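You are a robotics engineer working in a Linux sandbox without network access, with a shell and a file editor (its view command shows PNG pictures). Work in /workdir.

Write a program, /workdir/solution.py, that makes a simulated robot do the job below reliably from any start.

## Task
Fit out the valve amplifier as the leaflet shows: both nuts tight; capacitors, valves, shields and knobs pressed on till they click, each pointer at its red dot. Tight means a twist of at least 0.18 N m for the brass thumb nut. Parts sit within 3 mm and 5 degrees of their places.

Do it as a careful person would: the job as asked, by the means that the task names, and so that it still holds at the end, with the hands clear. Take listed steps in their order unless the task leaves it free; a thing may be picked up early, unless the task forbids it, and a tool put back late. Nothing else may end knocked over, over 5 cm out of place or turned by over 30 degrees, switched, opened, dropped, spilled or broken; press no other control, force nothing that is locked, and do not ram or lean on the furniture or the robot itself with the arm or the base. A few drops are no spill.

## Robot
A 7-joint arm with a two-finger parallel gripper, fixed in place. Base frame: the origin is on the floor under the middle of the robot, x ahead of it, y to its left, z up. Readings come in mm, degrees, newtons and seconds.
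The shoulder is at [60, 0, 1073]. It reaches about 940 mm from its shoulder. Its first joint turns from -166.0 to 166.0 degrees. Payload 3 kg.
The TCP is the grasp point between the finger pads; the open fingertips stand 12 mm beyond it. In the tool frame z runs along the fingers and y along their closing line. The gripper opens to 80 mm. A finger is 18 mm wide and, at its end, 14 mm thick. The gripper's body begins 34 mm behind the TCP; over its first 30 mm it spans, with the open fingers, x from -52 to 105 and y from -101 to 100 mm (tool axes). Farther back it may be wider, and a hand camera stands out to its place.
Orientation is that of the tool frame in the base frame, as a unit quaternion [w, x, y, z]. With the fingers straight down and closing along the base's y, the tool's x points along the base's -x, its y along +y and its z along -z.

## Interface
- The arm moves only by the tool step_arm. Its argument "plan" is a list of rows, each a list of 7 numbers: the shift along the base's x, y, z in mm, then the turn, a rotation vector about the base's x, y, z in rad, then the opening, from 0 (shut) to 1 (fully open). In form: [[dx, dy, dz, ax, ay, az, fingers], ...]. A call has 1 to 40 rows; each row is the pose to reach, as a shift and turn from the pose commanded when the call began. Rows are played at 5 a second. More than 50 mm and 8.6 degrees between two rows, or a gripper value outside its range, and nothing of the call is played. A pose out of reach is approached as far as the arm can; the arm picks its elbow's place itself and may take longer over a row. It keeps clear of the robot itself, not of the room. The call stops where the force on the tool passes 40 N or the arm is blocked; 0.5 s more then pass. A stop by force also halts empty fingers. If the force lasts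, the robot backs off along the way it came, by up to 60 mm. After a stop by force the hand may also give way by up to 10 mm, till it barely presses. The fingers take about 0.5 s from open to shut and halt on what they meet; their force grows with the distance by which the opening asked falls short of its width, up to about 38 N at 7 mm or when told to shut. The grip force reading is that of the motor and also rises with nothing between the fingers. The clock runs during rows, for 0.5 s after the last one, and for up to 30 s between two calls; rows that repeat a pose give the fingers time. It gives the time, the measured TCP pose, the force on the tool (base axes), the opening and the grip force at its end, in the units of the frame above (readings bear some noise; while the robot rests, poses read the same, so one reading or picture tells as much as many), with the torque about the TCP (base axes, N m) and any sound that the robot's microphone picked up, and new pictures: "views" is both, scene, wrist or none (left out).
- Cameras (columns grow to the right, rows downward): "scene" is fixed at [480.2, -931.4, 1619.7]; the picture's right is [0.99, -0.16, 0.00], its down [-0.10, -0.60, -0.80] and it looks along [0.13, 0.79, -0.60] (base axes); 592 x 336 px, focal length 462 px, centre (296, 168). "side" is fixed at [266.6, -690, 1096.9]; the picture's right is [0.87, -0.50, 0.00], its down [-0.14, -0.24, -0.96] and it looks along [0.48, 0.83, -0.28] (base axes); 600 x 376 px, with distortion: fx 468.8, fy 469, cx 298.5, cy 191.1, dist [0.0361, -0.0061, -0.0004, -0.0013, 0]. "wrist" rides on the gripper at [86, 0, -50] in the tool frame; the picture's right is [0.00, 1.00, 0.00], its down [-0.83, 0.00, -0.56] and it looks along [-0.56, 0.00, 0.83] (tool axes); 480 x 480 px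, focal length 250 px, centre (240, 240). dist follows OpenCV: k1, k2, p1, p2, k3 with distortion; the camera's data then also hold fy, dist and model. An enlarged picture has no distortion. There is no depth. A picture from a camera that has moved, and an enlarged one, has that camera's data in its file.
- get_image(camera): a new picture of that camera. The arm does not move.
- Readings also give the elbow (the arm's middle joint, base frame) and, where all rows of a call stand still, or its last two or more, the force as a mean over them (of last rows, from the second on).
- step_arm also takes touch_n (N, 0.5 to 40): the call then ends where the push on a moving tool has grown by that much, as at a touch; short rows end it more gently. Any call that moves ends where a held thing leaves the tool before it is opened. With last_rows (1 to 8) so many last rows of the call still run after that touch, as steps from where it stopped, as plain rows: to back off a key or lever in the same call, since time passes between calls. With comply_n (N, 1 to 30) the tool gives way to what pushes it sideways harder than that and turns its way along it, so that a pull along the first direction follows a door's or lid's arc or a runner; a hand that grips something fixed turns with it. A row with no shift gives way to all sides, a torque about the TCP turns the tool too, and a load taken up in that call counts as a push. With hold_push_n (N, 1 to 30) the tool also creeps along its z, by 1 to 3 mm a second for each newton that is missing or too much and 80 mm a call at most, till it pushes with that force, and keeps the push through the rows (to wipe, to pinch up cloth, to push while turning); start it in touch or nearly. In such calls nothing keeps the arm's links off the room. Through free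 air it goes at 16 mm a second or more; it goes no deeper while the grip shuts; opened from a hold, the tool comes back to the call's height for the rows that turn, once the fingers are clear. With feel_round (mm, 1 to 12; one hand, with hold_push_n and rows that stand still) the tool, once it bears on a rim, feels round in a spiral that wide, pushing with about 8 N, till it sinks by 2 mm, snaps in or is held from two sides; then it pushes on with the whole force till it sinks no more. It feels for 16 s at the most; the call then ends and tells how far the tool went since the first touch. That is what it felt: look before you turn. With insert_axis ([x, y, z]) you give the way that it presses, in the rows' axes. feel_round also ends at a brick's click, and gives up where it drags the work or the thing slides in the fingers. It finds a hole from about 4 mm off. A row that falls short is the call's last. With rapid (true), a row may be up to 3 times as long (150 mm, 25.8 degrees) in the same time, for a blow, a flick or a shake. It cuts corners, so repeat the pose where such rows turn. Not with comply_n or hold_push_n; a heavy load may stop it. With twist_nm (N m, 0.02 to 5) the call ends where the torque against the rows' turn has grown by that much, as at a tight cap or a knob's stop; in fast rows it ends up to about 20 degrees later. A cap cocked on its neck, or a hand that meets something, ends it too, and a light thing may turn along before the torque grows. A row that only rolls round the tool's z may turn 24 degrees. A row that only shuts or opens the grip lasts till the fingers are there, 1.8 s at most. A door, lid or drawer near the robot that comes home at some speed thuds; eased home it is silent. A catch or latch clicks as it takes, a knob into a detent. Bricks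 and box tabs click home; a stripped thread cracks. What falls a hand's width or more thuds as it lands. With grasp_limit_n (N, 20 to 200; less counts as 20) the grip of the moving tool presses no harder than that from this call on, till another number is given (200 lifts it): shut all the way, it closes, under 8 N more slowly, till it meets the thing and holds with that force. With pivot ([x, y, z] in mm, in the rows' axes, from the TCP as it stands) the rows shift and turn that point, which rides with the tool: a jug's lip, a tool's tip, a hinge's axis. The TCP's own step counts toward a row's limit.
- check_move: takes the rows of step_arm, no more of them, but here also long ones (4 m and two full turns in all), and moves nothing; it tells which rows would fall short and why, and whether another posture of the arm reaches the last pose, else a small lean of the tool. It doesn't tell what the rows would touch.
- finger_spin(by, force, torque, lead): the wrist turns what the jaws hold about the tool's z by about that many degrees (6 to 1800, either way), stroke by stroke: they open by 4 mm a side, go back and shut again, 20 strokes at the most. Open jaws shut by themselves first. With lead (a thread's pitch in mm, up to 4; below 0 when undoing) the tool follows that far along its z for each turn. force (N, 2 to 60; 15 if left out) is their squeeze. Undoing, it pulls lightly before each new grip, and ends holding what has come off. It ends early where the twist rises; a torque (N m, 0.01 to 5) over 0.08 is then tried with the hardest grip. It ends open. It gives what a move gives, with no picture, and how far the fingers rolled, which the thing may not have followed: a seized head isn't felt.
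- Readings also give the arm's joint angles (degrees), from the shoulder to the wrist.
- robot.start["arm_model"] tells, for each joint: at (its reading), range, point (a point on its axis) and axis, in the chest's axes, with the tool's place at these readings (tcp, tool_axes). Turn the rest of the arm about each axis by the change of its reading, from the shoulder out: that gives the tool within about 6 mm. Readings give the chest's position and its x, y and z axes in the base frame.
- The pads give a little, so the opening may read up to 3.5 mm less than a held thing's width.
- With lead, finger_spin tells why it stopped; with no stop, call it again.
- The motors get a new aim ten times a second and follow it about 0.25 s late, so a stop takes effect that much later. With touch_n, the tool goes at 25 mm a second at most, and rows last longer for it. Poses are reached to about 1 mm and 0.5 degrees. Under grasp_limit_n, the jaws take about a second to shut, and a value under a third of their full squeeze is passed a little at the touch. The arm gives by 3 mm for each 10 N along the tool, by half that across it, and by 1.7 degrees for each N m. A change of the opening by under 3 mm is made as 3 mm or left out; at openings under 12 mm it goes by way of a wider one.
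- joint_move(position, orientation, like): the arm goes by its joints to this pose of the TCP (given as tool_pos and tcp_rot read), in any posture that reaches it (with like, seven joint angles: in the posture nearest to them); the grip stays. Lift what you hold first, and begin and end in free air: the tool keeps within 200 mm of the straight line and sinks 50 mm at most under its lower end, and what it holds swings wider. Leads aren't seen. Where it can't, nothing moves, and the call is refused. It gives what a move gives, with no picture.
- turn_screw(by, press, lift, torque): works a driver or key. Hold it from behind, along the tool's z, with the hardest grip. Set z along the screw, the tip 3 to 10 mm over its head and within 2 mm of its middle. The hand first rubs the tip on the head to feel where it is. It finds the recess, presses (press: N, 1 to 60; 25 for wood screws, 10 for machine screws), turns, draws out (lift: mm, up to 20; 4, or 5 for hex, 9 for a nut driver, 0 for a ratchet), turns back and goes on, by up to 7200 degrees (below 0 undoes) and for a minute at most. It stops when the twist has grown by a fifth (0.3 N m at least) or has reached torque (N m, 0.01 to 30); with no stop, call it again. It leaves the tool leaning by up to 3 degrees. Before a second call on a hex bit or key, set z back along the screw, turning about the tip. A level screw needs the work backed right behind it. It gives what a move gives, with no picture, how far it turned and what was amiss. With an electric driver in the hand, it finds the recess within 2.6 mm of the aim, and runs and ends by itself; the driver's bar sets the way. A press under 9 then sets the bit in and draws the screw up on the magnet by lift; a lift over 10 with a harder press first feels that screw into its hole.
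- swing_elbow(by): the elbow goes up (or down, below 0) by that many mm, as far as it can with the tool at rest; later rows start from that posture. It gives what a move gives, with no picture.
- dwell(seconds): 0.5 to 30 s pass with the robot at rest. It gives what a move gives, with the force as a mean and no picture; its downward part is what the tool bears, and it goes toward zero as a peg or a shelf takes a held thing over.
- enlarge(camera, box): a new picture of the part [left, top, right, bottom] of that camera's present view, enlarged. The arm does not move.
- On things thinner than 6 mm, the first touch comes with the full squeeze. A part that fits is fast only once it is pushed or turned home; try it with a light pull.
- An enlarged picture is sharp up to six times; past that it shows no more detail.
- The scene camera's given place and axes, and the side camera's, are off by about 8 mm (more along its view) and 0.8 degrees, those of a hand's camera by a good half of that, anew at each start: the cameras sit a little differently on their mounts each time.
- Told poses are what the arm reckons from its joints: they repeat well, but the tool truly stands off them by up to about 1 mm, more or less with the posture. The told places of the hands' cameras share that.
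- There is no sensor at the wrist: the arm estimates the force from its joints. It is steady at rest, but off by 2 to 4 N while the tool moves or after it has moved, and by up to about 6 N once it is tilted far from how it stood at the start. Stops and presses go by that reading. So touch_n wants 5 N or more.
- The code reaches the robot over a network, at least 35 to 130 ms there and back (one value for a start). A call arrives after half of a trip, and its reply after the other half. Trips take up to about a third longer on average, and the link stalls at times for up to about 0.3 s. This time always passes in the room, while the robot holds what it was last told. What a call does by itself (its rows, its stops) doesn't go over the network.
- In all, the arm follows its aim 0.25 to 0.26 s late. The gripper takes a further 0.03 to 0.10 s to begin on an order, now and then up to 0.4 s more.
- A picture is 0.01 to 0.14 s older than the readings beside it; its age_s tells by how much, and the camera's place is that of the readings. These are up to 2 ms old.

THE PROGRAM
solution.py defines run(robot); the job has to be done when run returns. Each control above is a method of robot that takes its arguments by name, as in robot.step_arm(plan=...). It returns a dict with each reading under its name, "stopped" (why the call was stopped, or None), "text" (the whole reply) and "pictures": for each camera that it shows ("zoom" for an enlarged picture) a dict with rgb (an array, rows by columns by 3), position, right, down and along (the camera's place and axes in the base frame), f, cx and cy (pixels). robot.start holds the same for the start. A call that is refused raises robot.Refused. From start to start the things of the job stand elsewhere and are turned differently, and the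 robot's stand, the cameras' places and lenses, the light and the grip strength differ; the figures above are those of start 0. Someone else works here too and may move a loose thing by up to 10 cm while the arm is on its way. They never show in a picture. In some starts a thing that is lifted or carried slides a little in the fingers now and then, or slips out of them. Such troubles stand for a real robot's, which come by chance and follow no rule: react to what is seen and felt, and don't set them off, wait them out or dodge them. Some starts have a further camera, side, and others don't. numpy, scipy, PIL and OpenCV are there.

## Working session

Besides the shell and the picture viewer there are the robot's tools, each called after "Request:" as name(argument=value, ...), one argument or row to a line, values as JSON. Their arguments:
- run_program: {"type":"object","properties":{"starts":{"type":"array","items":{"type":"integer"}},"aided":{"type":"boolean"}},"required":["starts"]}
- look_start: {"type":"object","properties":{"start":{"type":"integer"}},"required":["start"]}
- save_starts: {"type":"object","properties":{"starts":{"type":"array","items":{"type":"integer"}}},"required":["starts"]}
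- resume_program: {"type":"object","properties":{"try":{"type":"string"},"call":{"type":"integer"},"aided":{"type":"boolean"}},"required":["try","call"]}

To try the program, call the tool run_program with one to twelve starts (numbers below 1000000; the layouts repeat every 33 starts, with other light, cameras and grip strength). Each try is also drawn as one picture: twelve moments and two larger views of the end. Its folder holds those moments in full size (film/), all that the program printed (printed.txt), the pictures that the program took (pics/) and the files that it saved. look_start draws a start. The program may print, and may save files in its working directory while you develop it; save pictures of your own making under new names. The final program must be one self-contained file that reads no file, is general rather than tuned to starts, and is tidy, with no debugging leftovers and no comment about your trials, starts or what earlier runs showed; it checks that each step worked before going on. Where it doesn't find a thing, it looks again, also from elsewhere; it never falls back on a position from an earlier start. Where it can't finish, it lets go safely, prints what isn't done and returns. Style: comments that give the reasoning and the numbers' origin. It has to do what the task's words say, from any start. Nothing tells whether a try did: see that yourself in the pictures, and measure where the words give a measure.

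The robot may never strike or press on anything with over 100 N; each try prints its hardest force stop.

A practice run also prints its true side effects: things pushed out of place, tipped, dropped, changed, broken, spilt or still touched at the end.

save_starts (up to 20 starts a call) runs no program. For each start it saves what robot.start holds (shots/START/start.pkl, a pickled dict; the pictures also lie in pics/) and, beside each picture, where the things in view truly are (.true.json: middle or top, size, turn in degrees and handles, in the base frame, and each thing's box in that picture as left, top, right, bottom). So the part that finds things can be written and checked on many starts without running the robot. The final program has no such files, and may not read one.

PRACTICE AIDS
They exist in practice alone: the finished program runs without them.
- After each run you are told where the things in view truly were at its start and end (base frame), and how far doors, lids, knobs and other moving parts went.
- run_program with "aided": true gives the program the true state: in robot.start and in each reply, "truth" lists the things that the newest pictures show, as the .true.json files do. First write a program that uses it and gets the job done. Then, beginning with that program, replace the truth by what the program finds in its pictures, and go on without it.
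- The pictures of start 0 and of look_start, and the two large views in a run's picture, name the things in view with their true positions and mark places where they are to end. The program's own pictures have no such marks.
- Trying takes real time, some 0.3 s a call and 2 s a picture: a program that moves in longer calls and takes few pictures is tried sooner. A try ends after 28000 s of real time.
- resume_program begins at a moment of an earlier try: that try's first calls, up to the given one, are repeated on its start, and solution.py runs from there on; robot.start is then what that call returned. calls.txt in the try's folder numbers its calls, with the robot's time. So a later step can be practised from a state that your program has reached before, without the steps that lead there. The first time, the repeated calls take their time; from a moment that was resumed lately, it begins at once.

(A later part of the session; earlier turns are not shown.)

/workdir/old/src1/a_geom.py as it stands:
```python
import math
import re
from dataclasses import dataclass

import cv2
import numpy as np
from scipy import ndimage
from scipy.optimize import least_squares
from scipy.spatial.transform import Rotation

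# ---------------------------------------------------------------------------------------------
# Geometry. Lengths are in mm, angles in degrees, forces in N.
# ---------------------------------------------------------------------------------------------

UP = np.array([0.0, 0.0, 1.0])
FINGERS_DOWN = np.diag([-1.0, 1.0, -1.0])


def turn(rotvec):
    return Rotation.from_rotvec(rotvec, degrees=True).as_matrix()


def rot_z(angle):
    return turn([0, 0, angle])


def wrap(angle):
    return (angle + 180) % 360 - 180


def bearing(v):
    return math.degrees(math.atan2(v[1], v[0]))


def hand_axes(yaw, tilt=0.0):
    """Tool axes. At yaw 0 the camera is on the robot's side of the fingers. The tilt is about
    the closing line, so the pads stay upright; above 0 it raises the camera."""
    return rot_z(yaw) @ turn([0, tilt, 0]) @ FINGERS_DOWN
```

```bash
cd /workdir; cat src/a_geom.py src/b_model.py
```

```text
"""Fits out the valve amplifier in the leaflet's order.

All seeing is done with the hand camera: its mount is calibrated on the chassis, and every part is
found by laying its drawn outline onto the edges in the pictures. Each part is then taken, carried
over its fitting and put on by feel. It counts as fitted once its click is heard or, if it has none,
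once it is seen in its seat. A part that has slipped, been moved or fallen over is sought anew and,
if need be, stood up before it is fitted.

Lengths are in mm, angles in degrees, forces in N.
"""
import itertools
import math
import re
from dataclasses import dataclass, field, replace
from functools import partial

import cv2
import numpy as np
from scipy import ndimage
from scipy.optimize import least_squares
from scipy.spatial import cKDTree
from scipy.spatial.transform import Rotation

# ---------------------------------------------------------------------------------------------
# Geometry
# ---------------------------------------------------------------------------------------------

UP = np.array([0.0, 0.0, 1.0])
FLAT = np.array([1.0, 1.0, 0.0])
FINGERS_DOWN = np.diag([-1.0, 1.0, -1.0])


def turn(rotvec):
    return Rotation.from_rotvec(rotvec, degrees=True).as_matrix()


def rot_z(angle):
    c, s = math.cos(math.radians(angle)), math.sin(math.radians(angle))
    return np.array([[c, -s, 0], [s, c, 0], [0, 0, 1]])


def wrap(angle):
    return (angle + 180) % 360 - 180


def bearing(v):
    return math.degrees(math.atan2(v[1], v[0]))


def apart(a, b):
    """The distance between places, seen from above."""
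    return np.linalg.norm((a - b)[..., :2], axis=-1)


def direction(heading, lean):
    """The direction that leans so far from the upright, toward that heading."""
    return rot_z(heading) @ turn([0, lean, 0]) @ UP


def axes_along(axis):
    """Axes whose z is this direction."""
    return rot_z(bearing(axis)) @ turn([0, math.degrees(math.atan2(math.hypot(*axis[:2]), axis[2])), 0])


def hand_axes(yaw, tilt=0.0):
    """Tool axes. At yaw 0 the camera is on the robot's side of the fingers. The tilt is about
    the closing line, so the pads stay upright; above 0 it raises the camera."""
    return rot_z(yaw) @ turn([0, tilt, 0]) @ FINGERS_DOWN


def grid(middle, half, step):
    """A level square of places round the middle, as rows by columns by 3."""
    span = np.arange(-(half // step), half // step + 1) * step
    x, y = np.meshgrid(span, span, indexing="ij")
    return middle + np.dstack([x, y, 0 * x])


def crosses_box(eye, rays, low, high):
    """Which of the rays pass through the box between the eye and their ends."""
    with np.errstate(divide="ignore", invalid="ignore"):
        a, b = (low - eye) / rays, (high - eye) / rays
    enter, leave = np.minimum(a, b).max(-1), np.maximum(a, b).min(-1)
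    return (enter < leave) & (enter < 1)


# ---------------------------------------------------------------------------------------------
# The things, as measured in enlarged pictures. A shape is a turned profile, see outline(); an
# edge sign of 1 says brighter outside, -1 brighter inside, 0 either.
# ---------------------------------------------------------------------------------------------

# The chassis' frame: origin in the middle of the deck, x from the knobs to the transformers.
DECK_HALF = (100, 160)
CHEEK = 12
DECK_HEIGHT = 52
BOLTS = [(60, -115), (60, 115)]
CLIPS = [(64, -30), (64, 30)]
BLACK_SOCKETS = [(-4, -75), (-4, 0)]
BROWN_SOCKET = [(-4, 75)]
SMALL_SOCKETS = [(-66, 19), (-66, 72), (-66, 125)]
SHAFTS = [(-66, -131), (-66, -83), (-66, -35)]
RED_DOTS = [(x + 18.4, y) for x, y in SHAFTS]
DECK_MARKS = [
    (BOLTS, [(29.6, 0.25, 1, None)]),
    (CLIPS, [(15.2, 0, None, None), (15.2, 12, 0, None), (12.9, 12, 0, None)]),
    (BLACK_SOCKETS + BROWN_SOCKET, [(16.5, 0, 1, 1), (16.5, 10, 1, None), (9.7, 10, 1, None)]),
    (SMALL_SOCKETS, [(11.1, 0, 0, 0), (11.1, 8, 0, None), (6.2, 8, 1, None)]),
    (RED_DOTS, [(2.1, 0.3, 1, None)]),
]
# What stands proud of the deck: places, radius, height.
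FITTINGS = [(BOLTS, 3, 57), (CLIPS, 15, 12), (BLACK_SOCKETS + BROWN_SOCKET, 16.5, 10),
            (SMALL_SOCKETS, 11, 8), (SHAFTS, 3, 17)]

# The two wooden trays; a tray's frame has its origin in the middle of its floor.
TRAY_HALF = (145, 115)
TRAY_FLOOR = 5
RIM_WIDTH = 5
RIM_HEIGHT = 7
# The rings in which the valves stand in their tray.
RINGS = [([(34, y) for y in (-72, 0, 72)], 14.3, 5), ([(-34, y) for y in (-72, 0, 72)], 10.9, 5)]

# A colour is measured against the deck's: least and most brightness, log red/green, log blue/green.
WOOD = (0.45, 1.0, 0.13, -0.23)
STEEL = (0.5, 1.5, -0.01, 0.08)
DOME = (0.45, 0.8, -0.01, 0.03)
ANODE = (0.3, 0.6, -0.03, 0.08)
HOLE = (0.0, 0.3, None, None)
BRASS = (0.28, 1.0, 0.24, -0.77)
RED = (0.25, 0.7, 0.9, 0.0)
ORANGE = (0.2, 0.45, 0.55, -0.6)
BLUE = (0.25, 0.65, -0.45, 0.58)
BLACK = (0.1, 0.38, 0.02, 0.06)
BROWN = (0.2, 0.5, 0.43, -0.39)
LAMINATE = (0.15, 0.75, 0.01, 0.07)


@dataclass(eq=False)
class Kind:
    """A sort of part.

    seat, entry and mouth are heights of its foot over the deck: at home, where it first meets its
    fitting, and at the last rim on which it can catch. grip is the TCP's height over its foot when
    it is fitted, waists are heights at which it can be gripped when it lies. A thin wall can wedge
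    between the studs of a pad that is shut hard on it; for such a part, pinch is an opening about
    1 mm under its width, which holds with 20 N. inside lists shapes that are seen through it.

    A tint is a ring on the part (radius, height, on its flank?) with the colour there. There are
    those that show when the part stands, when it lies and, unless it cannot or is alike both
    ways, when it stands on its head."""
    name: str
    places: list
    seat: float
    entry: float
    grip: float
    waists: tuple
    shape: list
    standing: list
    lying: list
    headlong: list = None
    inside: tuple = ()
    mouth: float = None
    pinch: float = 0

    def __post_init__(self):
        self.height = self.shape[-1][1]
        self.radius = max(row[0] for row in self.shape)
        self.clicks = self.places is not BOLTS
        self.mouth = self.mouth or self.entry
        self.squat = self.height < 2 * self.radius
        self.surface = shape_surface(self.shape)

    def drawing(self, eye, spacing=1.5):
        return joined(outline(shape, eye, spacing) for shape in (self.shape, *self.inside))

    def tints(self, axis):
        return self.lying if abs(axis[2]) < 0.7 else self.standing if axis[2] > 0 else self.headlong or self.standing


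def shape_surface(shape):
    """Points all over a turned shape, some 3 mm apart."""
    profile = [(0, shape[0][1]), *[row[:2] for row in shape], (0, shape[-1][1])]
    rings = []
    for (r0, z0), (r1, z1) in zip(profile, profile[1:]):
        for t in np.arange(0, 1, 3 / max(3, math.hypot(r1 - r0, z1 - z0))):
            r, z = r0 + t * (r1 - r0), z0 + t * (z1 - z0)
            a = np.linspace(0, 2 * np.pi, max(4, int(2 * r)), endpoint=False)
            rings.append(np.c_[r * np.cos(a), r * np.sin(a), z + 0 * a])
    return np.concatenate(rings)


TRANSFORMER = Kind(
    "transformer", BOLTS, 0, 57, 28, (18, 24),
    [(4.05, 0, 0, None), (28.9, 0, 1, 1), (29.15, 11.9, -1, 0), (29.2, 24.2, 1, 1), (29, 36.1, 0, None),
     (4.05, 36.1, 1, None)],
    [(29, 18, True, ORANGE), (12, 36, False, LAMINATE), (24, 36, False, LAMINATE)],
    [(29, 6, True, LAMINATE), (29, 18, True, ORANGE), (29, 30, True, LAMINATE)])
DISC = Kind(
    "clamp disc", BOLTS, 36, 57, 13.5, (4,),
    [(3.55, 0, 0, None), (19.9, 0, 0, 0), (19.95, 8, 0, None), (3.55, 8, 1, None)],
    [(9, 8, False, STEEL), (16, 8, False, STEEL), (0, 8, False, HOLE)],
    [(20, 4, True, STEEL)])
NUT = Kind(
    "thumb nut", BOLTS, 44, 57, 15, (13, 8),
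    [(3.3, 0, 0, None), (7.5, 0, 0, 0), (7.5, 5.1, 0, None), (13.8, 5.1, 0, 0), (14, 14.3, None, None),
     (13.55, 15, 0, None), (3.3, 15, 1, None)],
    [(9, 15, False, BRASS), (0, 15, False, HOLE)],
    [(14, 10, True, BRASS)],
    [(11, 5, False, BRASS), (0, 0, False, HOLE)])
CAPACITOR = Kind(
    "capacitor", CLIPS, 0.5, 12, 46, (40, 30, 20, 10),
    [(11.5, 0, None, None), (12.3, 0.9, 1, 1), (12.45, 39.55, -1, None), (12.45, 42.75, 1, 1),
     (12.45, 48.75, 0, None), (11.2, 50, None, None), (9.45, 50, -1, None)],
    [(12.4, 24, True, (0.2, 0.55, -0.12, 0.4)), (5, 50, False, STEEL)],
    [(12.4, z, True, BLUE) for z in (6, 20, 34)])
POWER_VALVE = Kind(
    "power valve", BLACK_SOCKETS, 1.5, 10, 62, (62, 50, 20),
    [(9.6, 0, None, 0), (9.6, 8.8, None, None), (15.1, 8.8, 1, 1), (15.2, 29.5, -1, None),
     (14.5, 30, None, 0), (14.5, 70.1, None, 0), (8.6, 78.6, None, 0), (1.8, 82.7, None, None)],
    [(15.4, 15, True, (0.1, 0.38, 0.12, -0.15)), (7, 79, False, DOME)],
    [(15.2, 13, True, BLACK), (15.2, 25, True, BLACK), (6, 44, True, ANODE), (6, 60, True, ANODE)])
RECTIFIER = Kind(
    "rectifier", BROWN_SOCKET, 1.5, 10, 61, (58, 20),
    [(9.6, 0, None, 0), (9.6, 8.5, None, None), (14.95, 8.5, 1, 1), (15.1, 28.6, -1, None),
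     (13.9, 32.1, None, 0), (17.8, 53.4, None, 0), (13.5, 80.5, None, 0), (7.85, 89, None, 0),
     (2.1, 93.1, None, None)],
    [(15.4, 18, True, BROWN), (7, 89, False, DOME)],
    [(15, 13, True, BROWN), (15, 25, True, BROWN), (6, 46, True, ANODE), (6, 66, True, ANODE)])
SMALL_VALVE = Kind(
    "small valve", SMALL_SOCKETS, 1.5, 8, 40, (38, 28, 18),
    [(6, 0, None, 0), (6, 8.06, None, None), (10.26, 8.06, 0, 0), (10.3, 44.3, None, 0), (6.1, 52.7, None, 0),
     (1.5, 57, None, None)],
    [(9.5, 3.5, True, (0.1, 0.55, None, None)), (5, 53, False, DOME)],
    [(5, z, True, ANODE) for z in (18, 28, 38)],
    inside=([(6.3, 16, None, 0), (6.3, 41, None, None)],))
SHIELD = Kind(
    "shield", SMALL_SOCKETS, 0, 58.5, 55, (52, 40, 25),
    [(11.6, 0, 0, None), (12.9, 0, 0, 0), (12.9, 10.5, 0, 0), (12.9, 62, 0, None), (6.9, 62, 1, None)],
    [(10, 62, False, STEEL), (3, 62, False, HOLE)],
    [(12.9, z, True, STEEL) for z in (6, 22, 40, 56)],
    mouth=8, pinch=24.8)
KNOB = Kind(
    "knob", SHAFTS, 3.5, 17, 20, (15, 8),
    [(3.2, 0, 0, None), (11.9, 0, 1, 1), (11.9, 13.1, 1, None), (11.9, 14.3, -1, 1), (11.95, 18.5, 0, None),
     (10.5, 20, 0, None)],
    [(7.5, 20, False, RED)],
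    [(11.9, 4, True, RED), (11.9, 10, True, RED), (11.9, 17, True, RED)],
    [(7.5, 0, False, RED), (0, 0, False, HOLE)],
    pinch=21.9)
# In the leaflet's order.
KINDS = [TRANSFORMER, DISC, NUT, CAPACITOR, POWER_VALVE, RECTIFIER, SMALL_VALVE, SHIELD, KNOB]


@dataclass(eq=False)
class Part:
    kind: Kind
    foot: np.ndarray
    axis: np.ndarray = field(default_factory=UP.copy)

    def at(self, height):
        return self.foot + height * self.axis

    @classmethod
    def round(cls, kind, middle, axis):
        return cls(kind, middle - kind.height / 2 * axis, axis)

    @property
    def middle(self):
        return self.at(self.kind.height / 2)

    @property
    def lean(self):
        return math.degrees(math.acos(np.clip(self.axis[2], -1, 1)))

    @property
    def upright(self):
        return self.lean < 1

    def reversed(self):
        return Part(self.kind, self.at(self.kind.height), -self.axis)

    def surface(self):
        return self.kind.surface @ axes_along(self.axis).T + self.foot

    def corners(self, margin):
        """Those of a box round the part."""
        r = self.kind.radius + margin
        box = itertools.product((-r, r), (-r, r), (-margin / 2, self.kind.height + margin / 2))
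        return np.array(list(box)) @ axes_along(self.axis).T + self.foot

    def contains(self, points, margin=0.0):
        along = (points - self.middle) @ self.axis
        across = np.linalg.norm(points - self.middle - along[..., None] * self.axis, axis=-1)
        return (abs(along) < self.kind.height / 2 + margin) & (across < self.kind.radius + margin)

    def clashes(self, others):
        """Whether it is where another part is. Only a shield can be round a small valve."""
        return any(other.contains(self.middle) and (self.kind, other.kind) != (SHIELD, SMALL_VALVE) for other in others)

    def hides(self, eye, points):
        axes = axes_along(self.axis)
        rays, eye = (points - eye) @ axes, (eye - self.foot) @ axes
        with np.errstate(divide="ignore", invalid="ignore"):
            a, b = -eye[2] / rays[..., 2], (self.kind.height - eye[2]) / rays[..., 2]
            first, last = np.minimum(a, b), np.minimum(np.maximum(a, b), 1)
            nearest = np.clip(-(rays[..., :2] @ eye[:2]) / (rays[..., :2] ** 2).sum(-1), first, last)
        return (first < last) & (apart(rays * nearest[..., None], -eye) < self.kind.radius + 1)


class Slab:
    """The chassis or a tray: its pose (x, y and z of the middle of the face on which things stand,
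    and its yaw), that face's half sizes, points all over its walls, and the posts that stand on it."""

    def __init__(self, pose, half, depth, walls, posts):
        self.pose, self.half, self.depth, self.posts = np.array(pose, float), np.array(half), depth, posts
        self.points = np.concatenate(walls + [shape_surface([(radius, 0), (radius, height)]) + [*place, 0]
                                              for places, radius, height in posts for place in places])

    def at(self, place, z=0.0):
        return self.pose[:3] + rot_z(self.pose[3]) @ [*place, z]

    def local(self, points):
        return (points - self.pose[:3]) @ rot_z(self.pose[3])

    def covers(self, points, margin=0.0):
        return (abs(self.local(points)[..., :2]) < self.half + margin).all(-1)

    def surface(self):
        return self.points @ rot_z(self.pose[3]).T + self.pose[:3]

    def hides(self, eye, points):
        eye = self.local(eye)
        return crosses_box(eye, self.local(points) - eye, np.r_[-self.half, -self.depth], np.r_[self.half, -2])


def frame(half, z, spacing=3.0):
    """Points round a level rectangle, with their tangents."""
    corners = np.array([(half[0] * sx, half[1] * sy, z) for sx, sy in ((1, -1), (1, 1), (-1, 1), (-1, -1))])
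    points, tangents = [], []
    for a, b in zip(corners, np.roll(corners, -1, 0)):
        length = np.linalg.norm(b - a)
        points.append(np.linspace(a, b, int(length / spacing), endpoint=False))
        tangents.append(np.tile((b - a) / length, (len(points[-1]), 1)))
    return np.concatenate(points), np.concatenate(tangents)


def make_chassis(pose):
    """The cheeks at the deck's two ends stand 3 mm proud of it."""
    half = (DECK_HALF[0], DECK_HALF[1] + CHEEK)
    walls = [frame(half, z, 5)[0] for z in range(0, -DECK_HEIGHT, -6)]
    cheeks = [frame((half[0], CHEEK / 2), 3)[0] + [0, side * (half[1] - CHEEK / 2), 0] for side in (-1, 1)]
    return Slab(pose, half, DECK_HEIGHT, walls + cheeks, FITTINGS)


def make_tray(pose, rings=()):
    rim = [frame(np.subtract(TRAY_HALF, inward), z)[0] for inward in (0, RIM_WIDTH) for z in (2, RIM_HEIGHT)]
    return Slab(pose, TRAY_HALF, TRAY_FLOOR, rim, rings)
```

```bash
cd /workdir; cat src/c_see.py src/d_find.py
```

```text
# ---------------------------------------------------------------------------------------------
# Seeing: the drawn outlines of a thing are laid onto the edges in the hand camera's pictures.
# ---------------------------------------------------------------------------------------------

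# The hand camera's mount as the data sheet gives it (columns: right, down, along).
MOUNT_AT = np.array([86.0, 0.0, -50.0])
MOUNT_AXES = np.array([[0, 1, 0], [-0.8273, 0, -0.5617], [-0.5617, 0, 0.8273]]).T
# The middle of the picture's part that the fingers leave free, as a direction in tool axes.
GAZE = np.array([-0.319, 0.0, 0.948])


class View:
    """One picture of the hand camera, with the camera's true place."""

    def __init__(self, picture, mount_error, gap):
        self.rgb = np.asarray(picture["rgb"], np.float32)
        self.f = picture["f"]
        # The told centre counts from the first pixel's corner, arrays from its middle.
        self.centre = np.array([picture["cx"], picture["cy"]]) - 0.5
        told = np.array([picture["right"], picture["down"], picture["along"]], float).T
        self.told_axes = Rotation.from_matrix(told).as_matrix()
        self.told_eye = np.array(picture["position"], float)
        self.tool_axes = self.told_axes @ MOUNT_AXES.T
        self.tcp = self.told_eye - self.tool_axes @ MOUNT_AT
        self.gap = gap
        self.maps = {}
        self.correct(mount_error)

    def derived(self, key, make):
        """A picture made from this one, made only once."""
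        if key not in self.maps:
            self.maps[key] = make()
        return self.maps[key]

    def correct(self, error):
        """The mount's error is a shift and a turn in the camera's own axes."""
        self.eye = self.told_eye + self.told_axes @ error[:3]
        self.axes = self.told_axes @ turn(error[3:6])

    def project(self, points):
        d = (points - self.eye) @ self.axes
        return self.centre + self.f * d[..., :2] / np.maximum(d[..., 2:], 1.0)

    def ground(self, z):
        """Where the camera's gaze meets that height."""
        ray = self.tool_axes @ GAZE
        return self.eye + ray * (z - self.eye[2]) / ray[2]

    def sample(self, uv, image=None):
        flat = uv.reshape(-1, 2).astype(np.float32)
        # OpenCV takes maps of under 32767 a side, so the list is folded into rows.
        folded = np.resize(flat, (len(flat) // 1024 + 1, 1024, 2))
        out = cv2.remap(self.rgb if image is None else image, folded, None, cv2.INTER_LINEAR,
                        borderMode=cv2.BORDER_REPLICATE).reshape(folded.size // 2, -1)
        return out[:len(flat)].reshape(uv.shape[:-1] + out.shape[1:])

    def shows(self, points, others=()):
        """Which points are in the picture, hidden neither by the hand nor by the other things."""
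        uv = self.project(points)
        ok = ((uv > 3) & (uv < np.array(self.rgb.shape[1::-1]) - 4)).all(-1)
        rays = (points - self.eye) @ self.tool_axes
        eye = (self.eye - self.tcp) @ self.tool_axes
        # The hand's body ends 20 mm to the camera's side of the TCP and 30 mm behind it.
        ok &= eye[2] + rays[..., 2] * (eye[0] - 20) / np.maximum(-rays[..., 0], 1e-6) > -30
        for side in (-1, 1):
            inner = side * (self.gap / 2 - 1.5)
            for depth, z0, z1 in ((17, -8, 13.5), (27, -40, -2)):
                y0, y1 = sorted((inner, inner + side * depth))
                ok &= ~crosses_box(eye, rays, np.array([-10.5, y0, z0]), np.array([10.5, y1, z1]))
        for other in others:
            ok[ok] = ~other.hides(self.eye, points[ok])
        return ok

    def normals(self, points, tangents):
        uv = self.project(points)
        along = self.project(points + 0.1 * tangents) - uv
        along /= np.linalg.norm(along, axis=-1, keepdims=True) + 1e-9
        return uv, np.stack([-along[..., 1], along[..., 0]], -1)

    def edges(self, uv, normals, signs, window):
        """The clearest edge within so many pixels across each outline point: its offset, and
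        its strength in grey levels a pixel. A sign says which side has to be the brighter."""
        steps = np.arange(-window - 2, window + 2.01, 0.5)
        line = uv[:, None] + normals[:, None] * steps[:, None]
        beside = normals[:, None, ::-1] * [1, -1]
        strip = sum(self.sample(line + k * beside) for k in (-1, 0, 1)) / 3
        slope = 2 * ndimage.gaussian_filter1d(strip, 1.4, axis=1, order=1, mode="nearest")
        strength = np.linalg.norm(slope, axis=2) / math.sqrt(3)
        peak = (strength >= np.roll(strength, 1, 1)) & (strength > np.roll(strength, -1, 1))
        peak &= (slope.sum(2) * signs[:, None] >= 0) & (abs(steps) <= window)
        # Of edges that are both clear, the nearer one is the likelier.
        merit = peak * np.sqrt(strength) * np.exp(-(steps / window) ** 2)
        k = np.clip(merit.argmax(1), 1, len(steps) - 2)
        before, at, after = (strength[np.arange(len(k)), k + d] for d in (-1, 0, 1))
        offset = steps[k] + 0.25 * (after - before) / np.maximum(2 * at - before - after, 1e-6)
        return offset, at * peak.any(1)


def outline(shape, eye, spacing):
    """Points, tangents and edge signs of a turned shape as seen from the eye (shape's frame).
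    The shape is its profile out over the foot, up, and in over the top: rows of radius, height,
    sign of the rim there and sign of the flank after it (None: nothing to be seen there)."""
    rho, facing = math.hypot(eye[0], eye[1]) + 1e-6, math.atan2(eye[1], eye[0])
    profile = [(0, shape[0][1]), *[row[:2] for row in shape], (0, shape[-1][1])]
    limits = []
    for (r0, z0), (r1, z1) in zip(profile, profile[1:]):
        # A flank faces the eye where the cosine of the angle round from it exceeds this.
        if z1 == z0:
            limits.append(-2.0 if (r0 - r1) * (eye[2] - z0) > 0 else 2.0)
        else:
            limits.append((r0 + (r1 - r0) * (eye[2] - z0) / (z1 - z0)) / rho)
    points, tangents, signs = [np.zeros((0, 3))], [np.zeros((0, 3))], [np.zeros(0)]
    for i, (r, z, rim, flank) in enumerate(shape):
        if rim is not None or z > 0.8 * shape[-1][1]:
            a = np.linspace(-np.pi, np.pi, max(8, int(2 * np.pi * r / spacing)), endpoint=False)
            # A rounded shoulder has no rim, but shows where it turns away from the eye.
            least, most = sorted(limits[i:i + 2])
            a = a[(np.cos(a) > least) & (np.cos(a) < (most if rim is None else 2))] + facing
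            points.append(np.c_[r * np.cos(a), r * np.sin(a), z + 0 * a])
            tangents.append(np.c_[-np.sin(a), np.cos(a), 0 * a])
            # The signs of the end faces' rims hold for a look from above only.
            signs.append((rim or 0) * (eye[2] > shape[-1][1] or 2 < z < shape[-1][1] - 2) + 0 * a)
        if flank is not None and abs(limits[i + 1]) < 0.95:
            r1, z1 = shape[i + 1][:2]
            n = max(1, int((z1 - z) / spacing))
            for side in (-1, 1):
                a = facing + side * math.acos(limits[i + 1])
                foot = np.array([r * math.cos(a), r * math.sin(a), z])
                rise = np.array([r1 * math.cos(a), r1 * math.sin(a), z1]) - foot
                points.append(foot + np.outer((np.arange(n) + 0.5) / n, rise))
                tangents.append(np.tile(side * rise / np.linalg.norm(rise), (n, 1)))
                signs.append(np.full(n, float(flank)))
    points, tangents, signs = np.concatenate(points), np.concatenate(tangents), np.concatenate(signs)
    # A wider piece of the shape may hide a narrower one.
    to_eye = (eye - points) / np.linalg.norm(eye - points, axis=1, keepdims=True)
    way = points[:, None] + to_eye[:, None] * np.array([2, 4, 7, 11, 16])[:, None]
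    radii, heights = np.transpose(profile)
    seen = (np.hypot(way[..., 0], way[..., 1]) > np.interp(way[..., 2], heights, radii) - 0.7).all(1)
    return points[seen], tangents[seen], signs[seen]


def joined(outlines):
    return tuple(np.concatenate(column) for column in zip(*outlines))


def edge_match(views, drawing, axes, origins, blur, others=()):
    """How well the drawing lies on edges, give or take the blur, with its origin at each of these
    places; they have to lie close together. It gives align() a start where a guess is too rough."""
    middle = origins.mean(0)
    total, count = np.zeros(len(origins)), 1e-6
    for view in views:
        points, tangents, signs = drawing((view.eye - middle) @ axes)
        points, tangents = points @ axes.T, tangents @ axes.T
        keep = view.shows(points + middle, others)
        if keep.any():
            _, normals = view.normals(points[keep] + middle, tangents[keep])
            width = round(max(0.7, blur * view.f / np.linalg.norm(view.eye - middle)), 1)
            soft = view.derived(width, lambda: cv2.GaussianBlur(view.rgb, (0, 0), width))
            uv = view.project(origins[:, None] + points[keep])
            slope = view.sample(uv + width * normals, soft) - view.sample(uv - width * normals, soft)
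            # An edge differs from a slow change of shade in being steeper than what lies beside it.
            wide = view.sample(uv + 3 * width * normals, soft) - view.sample(uv - 3 * width * normals, soft)
            step = np.maximum(np.linalg.norm(slope, axis=2) - np.linalg.norm(wide - slope, axis=2) / 2, 0)
            total += (step / (step + 8) * (slope.sum(2) * signs[keep] >= 0)).sum(1)
            count += keep.sum()
    return total / count


def align(views, drawing, pose, x, windows, others=(), spread=None, error_of=None):
    """Adjust x till the drawing lies on the pictures' edges. drawing(eye) gives an outline,
    pose(x) its axes and origin, and error_of(x), if given, the camera's mount error. The edges
    are sought within ever smaller windows (mm). spread says how far each x may be expected to
    move. Returns x and the share of the visible outline that met an edge."""
    x = first = np.array(x, float)
    spread = np.full(len(x), 100.0) if spread is None else np.array(spread, float)

    def misfit(x):
        axes, origin = pose(x)
        parts = []
        for view, points, found, normals in matches:
            if error_of:
                view.correct(error_of(x))
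            parts.append(((view.project(points @ axes.T + origin) - found) * normals).sum(1))
        return np.concatenate(parts)

    for window in windows:
        axes, origin = pose(x)
        matches, weights, sizes, expected = [], [], [], 0
        for view in views:
            points, tangents, signs = drawing((view.eye - origin) @ axes)
            keep = view.shows(points @ axes.T + origin, others)
            if not keep.any():
                continue
            points = points[keep]
            uv, normals = view.normals(points @ axes.T + origin, tangents[keep] @ axes.T)
            pixel = np.median((points @ axes.T + origin - view.eye) @ view.axes[:, 2]) / view.f
            offset, strength = view.edges(uv, normals, signs[keep], max(1.5, round(2 * window / pixel) / 2))
            # Grain alone makes slopes of 1 to 2 grey levels a pixel.
            ok = strength > 2.0
            matches.append((view, points[ok], (uv + offset[:, None] * normals)[ok], normals[ok]))
            weights.append(np.minimum(strength[ok] / 10, 1))
            sizes.append(np.full(ok.sum(), pixel))
            expected += len(points)
        if sum(map(len, weights)) < 12:
            return x, 0.0
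        weights, sizes = np.concatenate(weights), np.concatenate(sizes)
        scale = np.maximum(0.4, window / sizes / 4)
        for _ in range(3):
            # Gauss-Newton, with stray edges weighed down (Cauchy).
            r = misfit(x)
            slopes = np.array([(misfit(x + d) - r) / 0.01 for d in 0.01 * np.eye(len(x))])
            w = weights / (1 + (r / scale) ** 2)
            x = x - np.linalg.solve((slopes * w) @ slopes.T + np.diag(spread ** -2),
                                    (slopes * w) @ r + (x - first) / spread ** 2)
        r = misfit(x)
    return x, float((abs(r) < np.maximum(1.0, 0.4 / sizes)).sum() / expected)


def level_pose(x):
    """Axes and origin of a thing that stands level: x, y, z and yaw."""
    return rot_z(x[3]), np.asarray(x[:3], float)


# ---------------------------------------------------------------------------------------------
# Finding the chassis and the trays
# ---------------------------------------------------------------------------------------------

def deck_drawing(eye, fitted=()):
    """The deck's marks, but for what the fitted parts hide."""
    pieces = []
    for places, shape in DECK_MARKS:
        for x, y in places:
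            points, tangents, signs = outline(shape, eye - [x, y, 0], 2.0)
            pieces.append((points + [x, y, 0], tangents, signs))
    points, tangents, signs = joined(pieces)
    seen = np.ones(len(points), bool)
    for kind, place in fitted:
        seen &= ~Part(kind, np.r_[place, kind.seat]).hides(eye, points)
    return points[seen], tangents[seen], signs[seen]


def tray_drawing(eye):
    """The rim's two upper edges, and the feet of those of its walls that face the eye."""
    pieces = []
    for inward, z, facing in ((0, RIM_HEIGHT, 0), (RIM_WIDTH, RIM_HEIGHT, 0), (0, -TRAY_FLOOR, 1), (RIM_WIDTH, 0, -1)):
        points, tangents = frame(np.subtract(TRAY_HALF, inward), z, 5)
        seen = facing * np.cross(eye - points, tangents)[:, 2] >= 0
        pieces.append((points[seen], tangents[seen], np.zeros(seen.sum())))
    return joined(pieces)


def fine_detail(image):
    """Takes out grain and the slow changes of the light."""
    return cv2.GaussianBlur(image, (0, 0), 1.0) - cv2.GaussianBlur(image, (0, 0), 8.0)


def deck_sketch(x, y):
    """The deck is light, with dark pads, sockets and cheeks."""
    sketch = np.full(x.shape, 0.55)
    sketch[(abs(x) < DECK_HALF[0]) & (abs(y) < DECK_HALF[1] + CHEEK)] = 0.2
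    sketch[(abs(x) < DECK_HALF[0]) & (abs(y) < DECK_HALF[1])] = 1.0
    for places, radius in ((BOLTS, 29), (BLACK_SOCKETS + BROWN_SOCKET, 17), (SMALL_SOCKETS, 6)):
        for px, py in places:
            sketch[np.hypot(x - px, y - py) < radius] = 0.1
    return sketch


def tray_sketch(x, y):
    return (abs(x) < TRAY_HALF[0]) & (abs(y) < TRAY_HALF[1])


def match_sketch(sketch, places, flat):
    """Poses at which the sketch best fits a picture that was laid flat over a grid of places
    3 mm apart: (match, pose) for each yaw."""
    found, square = [], grid(np.zeros(3), 186, 3)
    for yaw in range(-40, 41, 4):
        x, y, _ = np.moveaxis(square @ rot_z(yaw), 2, 0)
        matches = cv2.matchTemplate(fine_detail(flat), fine_detail(sketch(x, y).astype(np.float32)),
                                    cv2.TM_CCOEFF_NORMED)
        _, match, _, (j, i) = cv2.minMaxLoc(matches)
        found.append((match, [*places[i + len(square) // 2, j + len(square) // 2], yaw]))
    return found


def find_deck(view, heights, fitted=(), others=()):
    """The chassis' pose from one picture, and the share of its marks that are seen there."""
    found = []
    for z in heights:
        places = grid(np.r_[view.ground(np.mean(heights))[:2], z], 480, 3)
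        found += match_sketch(deck_sketch, places, view.sample(view.project(places)).mean(2))
    fits = [align([view], partial(deck_drawing, fitted=fitted), level_pose, pose, (7, 4, 2, 1), others)
            for _, pose in sorted(found, reverse=True)[:3]]
    return max(fits, key=lambda fit: fit[1])


def follow_deck(view, pose, fitted, others):
    """The same for a chassis that has kept its pose, or has been pushed by up to a centimetre."""
    def fit(origin):
        return align([view], partial(deck_drawing, fitted=fitted), level_pose, [*origin, pose[3]],
                     (4, 2, 1, 1), others, [3, 3, 0.3, 1])

    fits = [fit(pose[:3])]
    if fits[0][1] < 0.8:
        fits += map(fit, grid(pose[:3], 8, 4).reshape(-1, 3))
    return max(fits, key=lambda fit: fit[1])


def find_tray(views, white, middle, others):
    """The pose of a tray within 200 mm of the middle, and the share of its rim that is seen there."""
    places = grid(middle, 390, 3)
    wood = sum(view.sample(view.project(places), tint_map(view, white, WOOD))[..., 0] * view.shows(places)
               for view in views)
    _, pose = max(match_sketch(tray_sketch, places, wood))
    pose, _ = align(views, tray_drawing, level_pose, pose, (8, 4, 2), others, [9, 9, 0.1, 3])
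    # The rim's edges lie close together and may be taken for one another.
    fits = [align(views, tray_drawing, level_pose, [*origin, pose[3]], (2, 1, 1), others, [3, 3, 0.1, 1])
            for origin in grid(pose[:3], 4, 4).reshape(-1, 3)]
    return max(fits, key=lambda fit: fit[1])


def solve_mount(views, poses):
    """The camera's mount error and the chassis' pose that agree with all views, from the poses
    that the single views gave. Also returns the share of the marks that then meet an edge."""
    marks = np.array([(x, y, 0) for x, y in BOLTS + SHAFTS + SMALL_SOCKETS])
    seen = [view.project(marks @ rot_z(pose[3]).T + pose[:3]) for view, pose in zip(views, poses)]
    # The data sheet's figures for the mount: some mm, most along the view, and half a degree.
    spread = np.array([50, 50, 50, 10, 4, 4, 6, 0.6, 0.6, 0.6])
    first = np.r_[np.median(poses, axis=0), np.zeros(6)]

    def misfit(x):
        for view in views:
            view.correct(x[4:])
        points = marks @ rot_z(x[3]).T + x[:3]
        return np.r_[np.ravel([v.project(points) - uv for v, uv in zip(views, seen)]), (x - first) / spread]

    x = least_squares(misfit, first).x
    x, share = align(views, deck_drawing, level_pose, x, (4, 2, 1, 1), spread=spread,
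                     error_of=lambda x: x[4:])
    return x[4:], x[:4], share


def deck_colour(views, chassis):
    """The colour of the bare deck: the white that all other colours are measured against."""
    bare = np.array([chassis.at((x, y)) for x in (-35, 25) for y in range(-140, 141, 10)])
    return np.median(np.concatenate([v.sample(v.project(bare[v.shows(bare)])) for v in views]), axis=0)


# ---------------------------------------------------------------------------------------------
# Finding parts: colour gives the candidates, the outline their pose, and both together a score.
# ---------------------------------------------------------------------------------------------

def best_first(scored):
    return sorted(scored, key=lambda one: -one[0])


def tint_map(view, white, colour):
    """How well each pixel fits a colour, from 0 to 1."""
    def make():
        rgb = view.rgb / white + 0.03
        least, most, red, blue = colour
        light = rgb.mean(2)
        miss = ((light - np.clip(light, least, most)) / 0.12) ** 2
        if red is not None:
            # Strong colours change more with the light than greys do.
            tolerance = 0.09 + 0.25 * math.hypot(red, blue)
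            miss += ((np.log(rgb[..., 0] / rgb[..., 1]) - red) ** 2
                     + (np.log(rgb[..., 2] / rgb[..., 1]) - blue) ** 2) / tolerance ** 2
        return np.exp(-miss / 2).astype(np.float32)

    return view.derived(colour, make)


def tint_match(views, white, kind, feet, axis, others):
    """How well the colours fit a part with that axis and its foot at each of these places."""
    total, count = np.zeros(len(feet)), np.zeros(len(feet))
    axes, tints = axes_along(axis), kind.tints(axis)
    uppermost = feet + kind.height * axis * (0.5 if tints is kind.lying else axis[2] > 0)
    for view in views:
        seen = view.shows(uppermost, others) & view.shows(feet + kind.height / 4 * axis)
        to_eye = (view.eye - feet[seen]) @ axes
        facing = np.arctan2(to_eye[:, 1], to_eye[:, 0])[:, None]
        match = np.ones(seen.sum())
        for r, z, on_flank, colour in tints:
            a = facing + (np.array([-0.7, 0, 0.7]) if on_flank else np.arange(6 if r else 1) * np.pi / 3)
            points = feet[seen, None] + np.dstack([r * np.cos(a), r * np.sin(a), z + 0 * a]) @ axes.T
            fit = view.sample(view.project(points), tint_map(view, white, colour)).mean((1, 2))
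            if on_flank:
                # From under 15 degrees off its axis a flank hardly shows.
                fit[np.hypot(to_eye[:, 0], to_eye[:, 1]) < 0.27 * abs(to_eye[:, 2])] = 0.6
            match *= fit
        total[seen] += match ** (1 / len(tints))
        count[seen] += 1
    # What only one of several pictures shows is less sure.
    return total / np.maximum(count, min(len(views), 1.3))


def fit_part(views, white, part, others, windows, spread):
    """Aligns a part whose pose is known give or take the spread (across, in height, in lean).
    Returns it, the share of its outline that is seen, and the fit of its colours."""
    kind, axes = part.kind, axes_along(part.axis)

    def pose(x):
        turned = axes @ turn([*x[3:], 0])
        return turned, part.middle + x[:3] - kind.height / 2 * turned[:, 2]

    x, share = align(views, kind.drawing, pose, np.zeros(5), windows, others, np.repeat(spread, (2, 1, 2)))
    turned, foot = pose(x)
    tint = tint_match(views, white, kind, foot[None], turned[:, 2], others)[0]
    return Part(kind, foot, turned[:, 2]), share, tint


def nudge(views, part, half, others):
    """The part moved, on its level and within half, to where its outline lies on the most edges."""
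    feet = grid(part.foot, half, half / 7).reshape(-1, 3)
    match = edge_match(views, part.kind.drawing, axes_along(part.axis), feet, half / 14, others)
    return Part(part.kind, feet[(match - 1e-6 * apart(feet, part.foot)).argmax()], part.axis)


def fit_standing(view, white, part, others):
    """Like fit_part(), for a close view of a part that stands within some mm of the guess. A rim
    or a shadow beside it may catch the outline, so the best of several beginnings counts."""
    guesses = [Part(part.kind, foot) for foot in grid(part.foot, 2.5, 2.5).reshape(-1, 3)]
    fits = [fit_part([view], white, guess, others, (2, 1, 0.6), (3, 0.05, 0.01))
            for guess in guesses + [nudge([view], part, 8, others)]]
    return max(fits, key=lambda fit: fit[1] * min(fit[2] + 0.5, 0.9))


def standing_candidates(views, white, kind, axis, ground, weight, others):
    """Where parts of this kind may stand, on their feet or heads, on a grid of places 2.5 mm apart."""
    feet = ground.reshape(-1, 3) + kind.height * (axis[2] < 0) * UP
    match = tint_match(views, white, kind, feet, axis, others).reshape(weight.shape) * weight
    match = ndimage.gaussian_filter(match, 0.8)
    peaks = np.flatnonzero((match == ndimage.maximum_filter(match, 7)) & (match > 0.3))
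    # A part gives a lone peak, whereas a rim or a cable gives a ridge.
    around = ndimage.maximum_filter(match, footprint=abs(np.hypot(*np.mgrid[-6:7, -6:7]) - 5.5) < 0.6)
    peaks = peaks[np.argsort((0.7 * around - match).ravel()[peaks])][:16]
    return [nudge(views, Part(kind, feet[k], axis), 10, others) for k in peaks]


def lying_candidates(views, white, kind, ground, weight, others):
    """Where parts of this kind may lie, on the same grid and at every tenth degree of heading."""
    middles = ground[weight > 0] + kind.radius * UP
    # An outline changes little within a patch 100 mm wide.
    patches = np.unique(middles // [100, 100, 20], axis=0, return_inverse=True)[1].ravel()
    found = []
    for heading in range(0, 360, 10):
        axis = direction(heading, 90)
        feet = middles - kind.height / 2 * axis
        match = tint_match(views, white, kind, feet, axis, [])
        for patch in np.unique(patches[match > 0.25]):
            ks = np.flatnonzero((patches == patch) & (match > 0.25))
            edges = edge_match(views, lambda eye: kind.drawing(eye, 6), axes_along(axis), feet[ks], 1.5, others)
            merit = edges * np.sqrt(match[ks])
            found += [(merit[k], Part(kind, feet[ks[k]], axis)) for k in np.argsort(-merit)[:3]]
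    best = []
    for _, part in best_first(found):
        if len(best) < 12 and all(apart(part.middle, p.middle) > 10 or part.axis @ p.axis < 0.9 for p in best):
            best.append(part)
    return best


def poses_near(views, white, part, others, shift, swing, steps):
    """The part at leans of up to so many steps of swing from its own, each at its best place within
    twice as many steps of shift, as (merit, part), the best first."""
    kind, found = part.kind, []
    middles = np.concatenate([grid(part.middle + k * shift * UP, 2 * steps * shift, shift).reshape(-1, 3)
                              for k in range(-2, 3)])
    for a, b in itertools.product(range(-steps, steps + 1), repeat=2):
        axis = axes_along(part.axis) @ turn([a * swing, b * swing, 0]) @ UP
        feet = middles - kind.height / 2 * axis
        merit = np.sqrt(tint_match(views, white, kind, feet, axis, [])) * edge_match(
            views, lambda eye: kind.drawing(eye, 2 + shift), axes_along(axis), feet, shift / 2, others)
        found.append((merit.max(), Part(kind, feet[merit.argmax()], axis)))
    return best_first(found)


def refine(views, white, part, others):
    """The score and pose of a part from close views, where a guess at it may be 12 mm and 30 degrees
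    off and the wrong way round. Edges of glass and bright steel are faint and easily mistaken,
    so the alignment is begun from the best few of many poses."""
    fits = []
    for way in (part, part.reversed()):
        guesses = poses_near(views, white, way, others, 2.2, 10, 3)
        for kept, shift, swing in ((12, 1.4, 4), (6, 1.0, 3), (4, 0.6, 2), (3, 0.4, 1)):
            guesses = best_first(poses_near(views, white, guess, others, shift, swing, 1)[0]
                                 for _, guess in guesses[:kept])
        for _, guess in guesses:
            fitted, share, tint = fit_part(views, white, guess, others, (1, 0.6, 0.5), (2, 2, 4))
            fits.append((share * tint, fitted))
    return best_first(fits)[0]


def find_pointer(view, foot):
    """The bearing of the white bar, 2.4 mm wide, on a knob's top. The bar is raised, so it is seen
    shifted from the knob's middle; its direction is taken from its own middle line."""
    radii = np.linspace(4.8, 9.4, 16)
    # A glint on the red top may be brighter than the bar, but is neither as pale nor as narrow.
    pale = view.rgb[..., 1:].mean(2) / (view.rgb[..., 0] + 10)

    def strip(angle, across):
        points = np.dstack(np.broadcast_arrays(radii[:, None], across, KNOB.height + 0.5))
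        return view.sample(view.project(foot + points @ rot_z(angle).T), pale)[..., 0]

    def ridge(angle):
        left, bar, right = strip(angle, np.array([-2.4, -2, -0.4, 0.4, 2, 2.4])).reshape(-1, 3, 2).mean(2).T
        return (bar - np.maximum(left, right)).mean()

    angle, across = max(range(0, 360, 2), key=ridge), np.linspace(-2.8, 2.8, 57)
    for _ in range(3):
        bar = strip(angle, across)
        bar -= np.linspace(bar[:, :6].mean(1), bar[:, -6:].mean(1), len(across)).T
        weight = np.clip(bar / (np.percentile(bar, 90, axis=1, keepdims=True) + 1e-6), 0.35, 0.65) - 0.3499
        angle += math.degrees(math.atan(np.polyfit(radii, weight @ across / weight.sum(1), 1)[0]))
    return wrap(angle)
```

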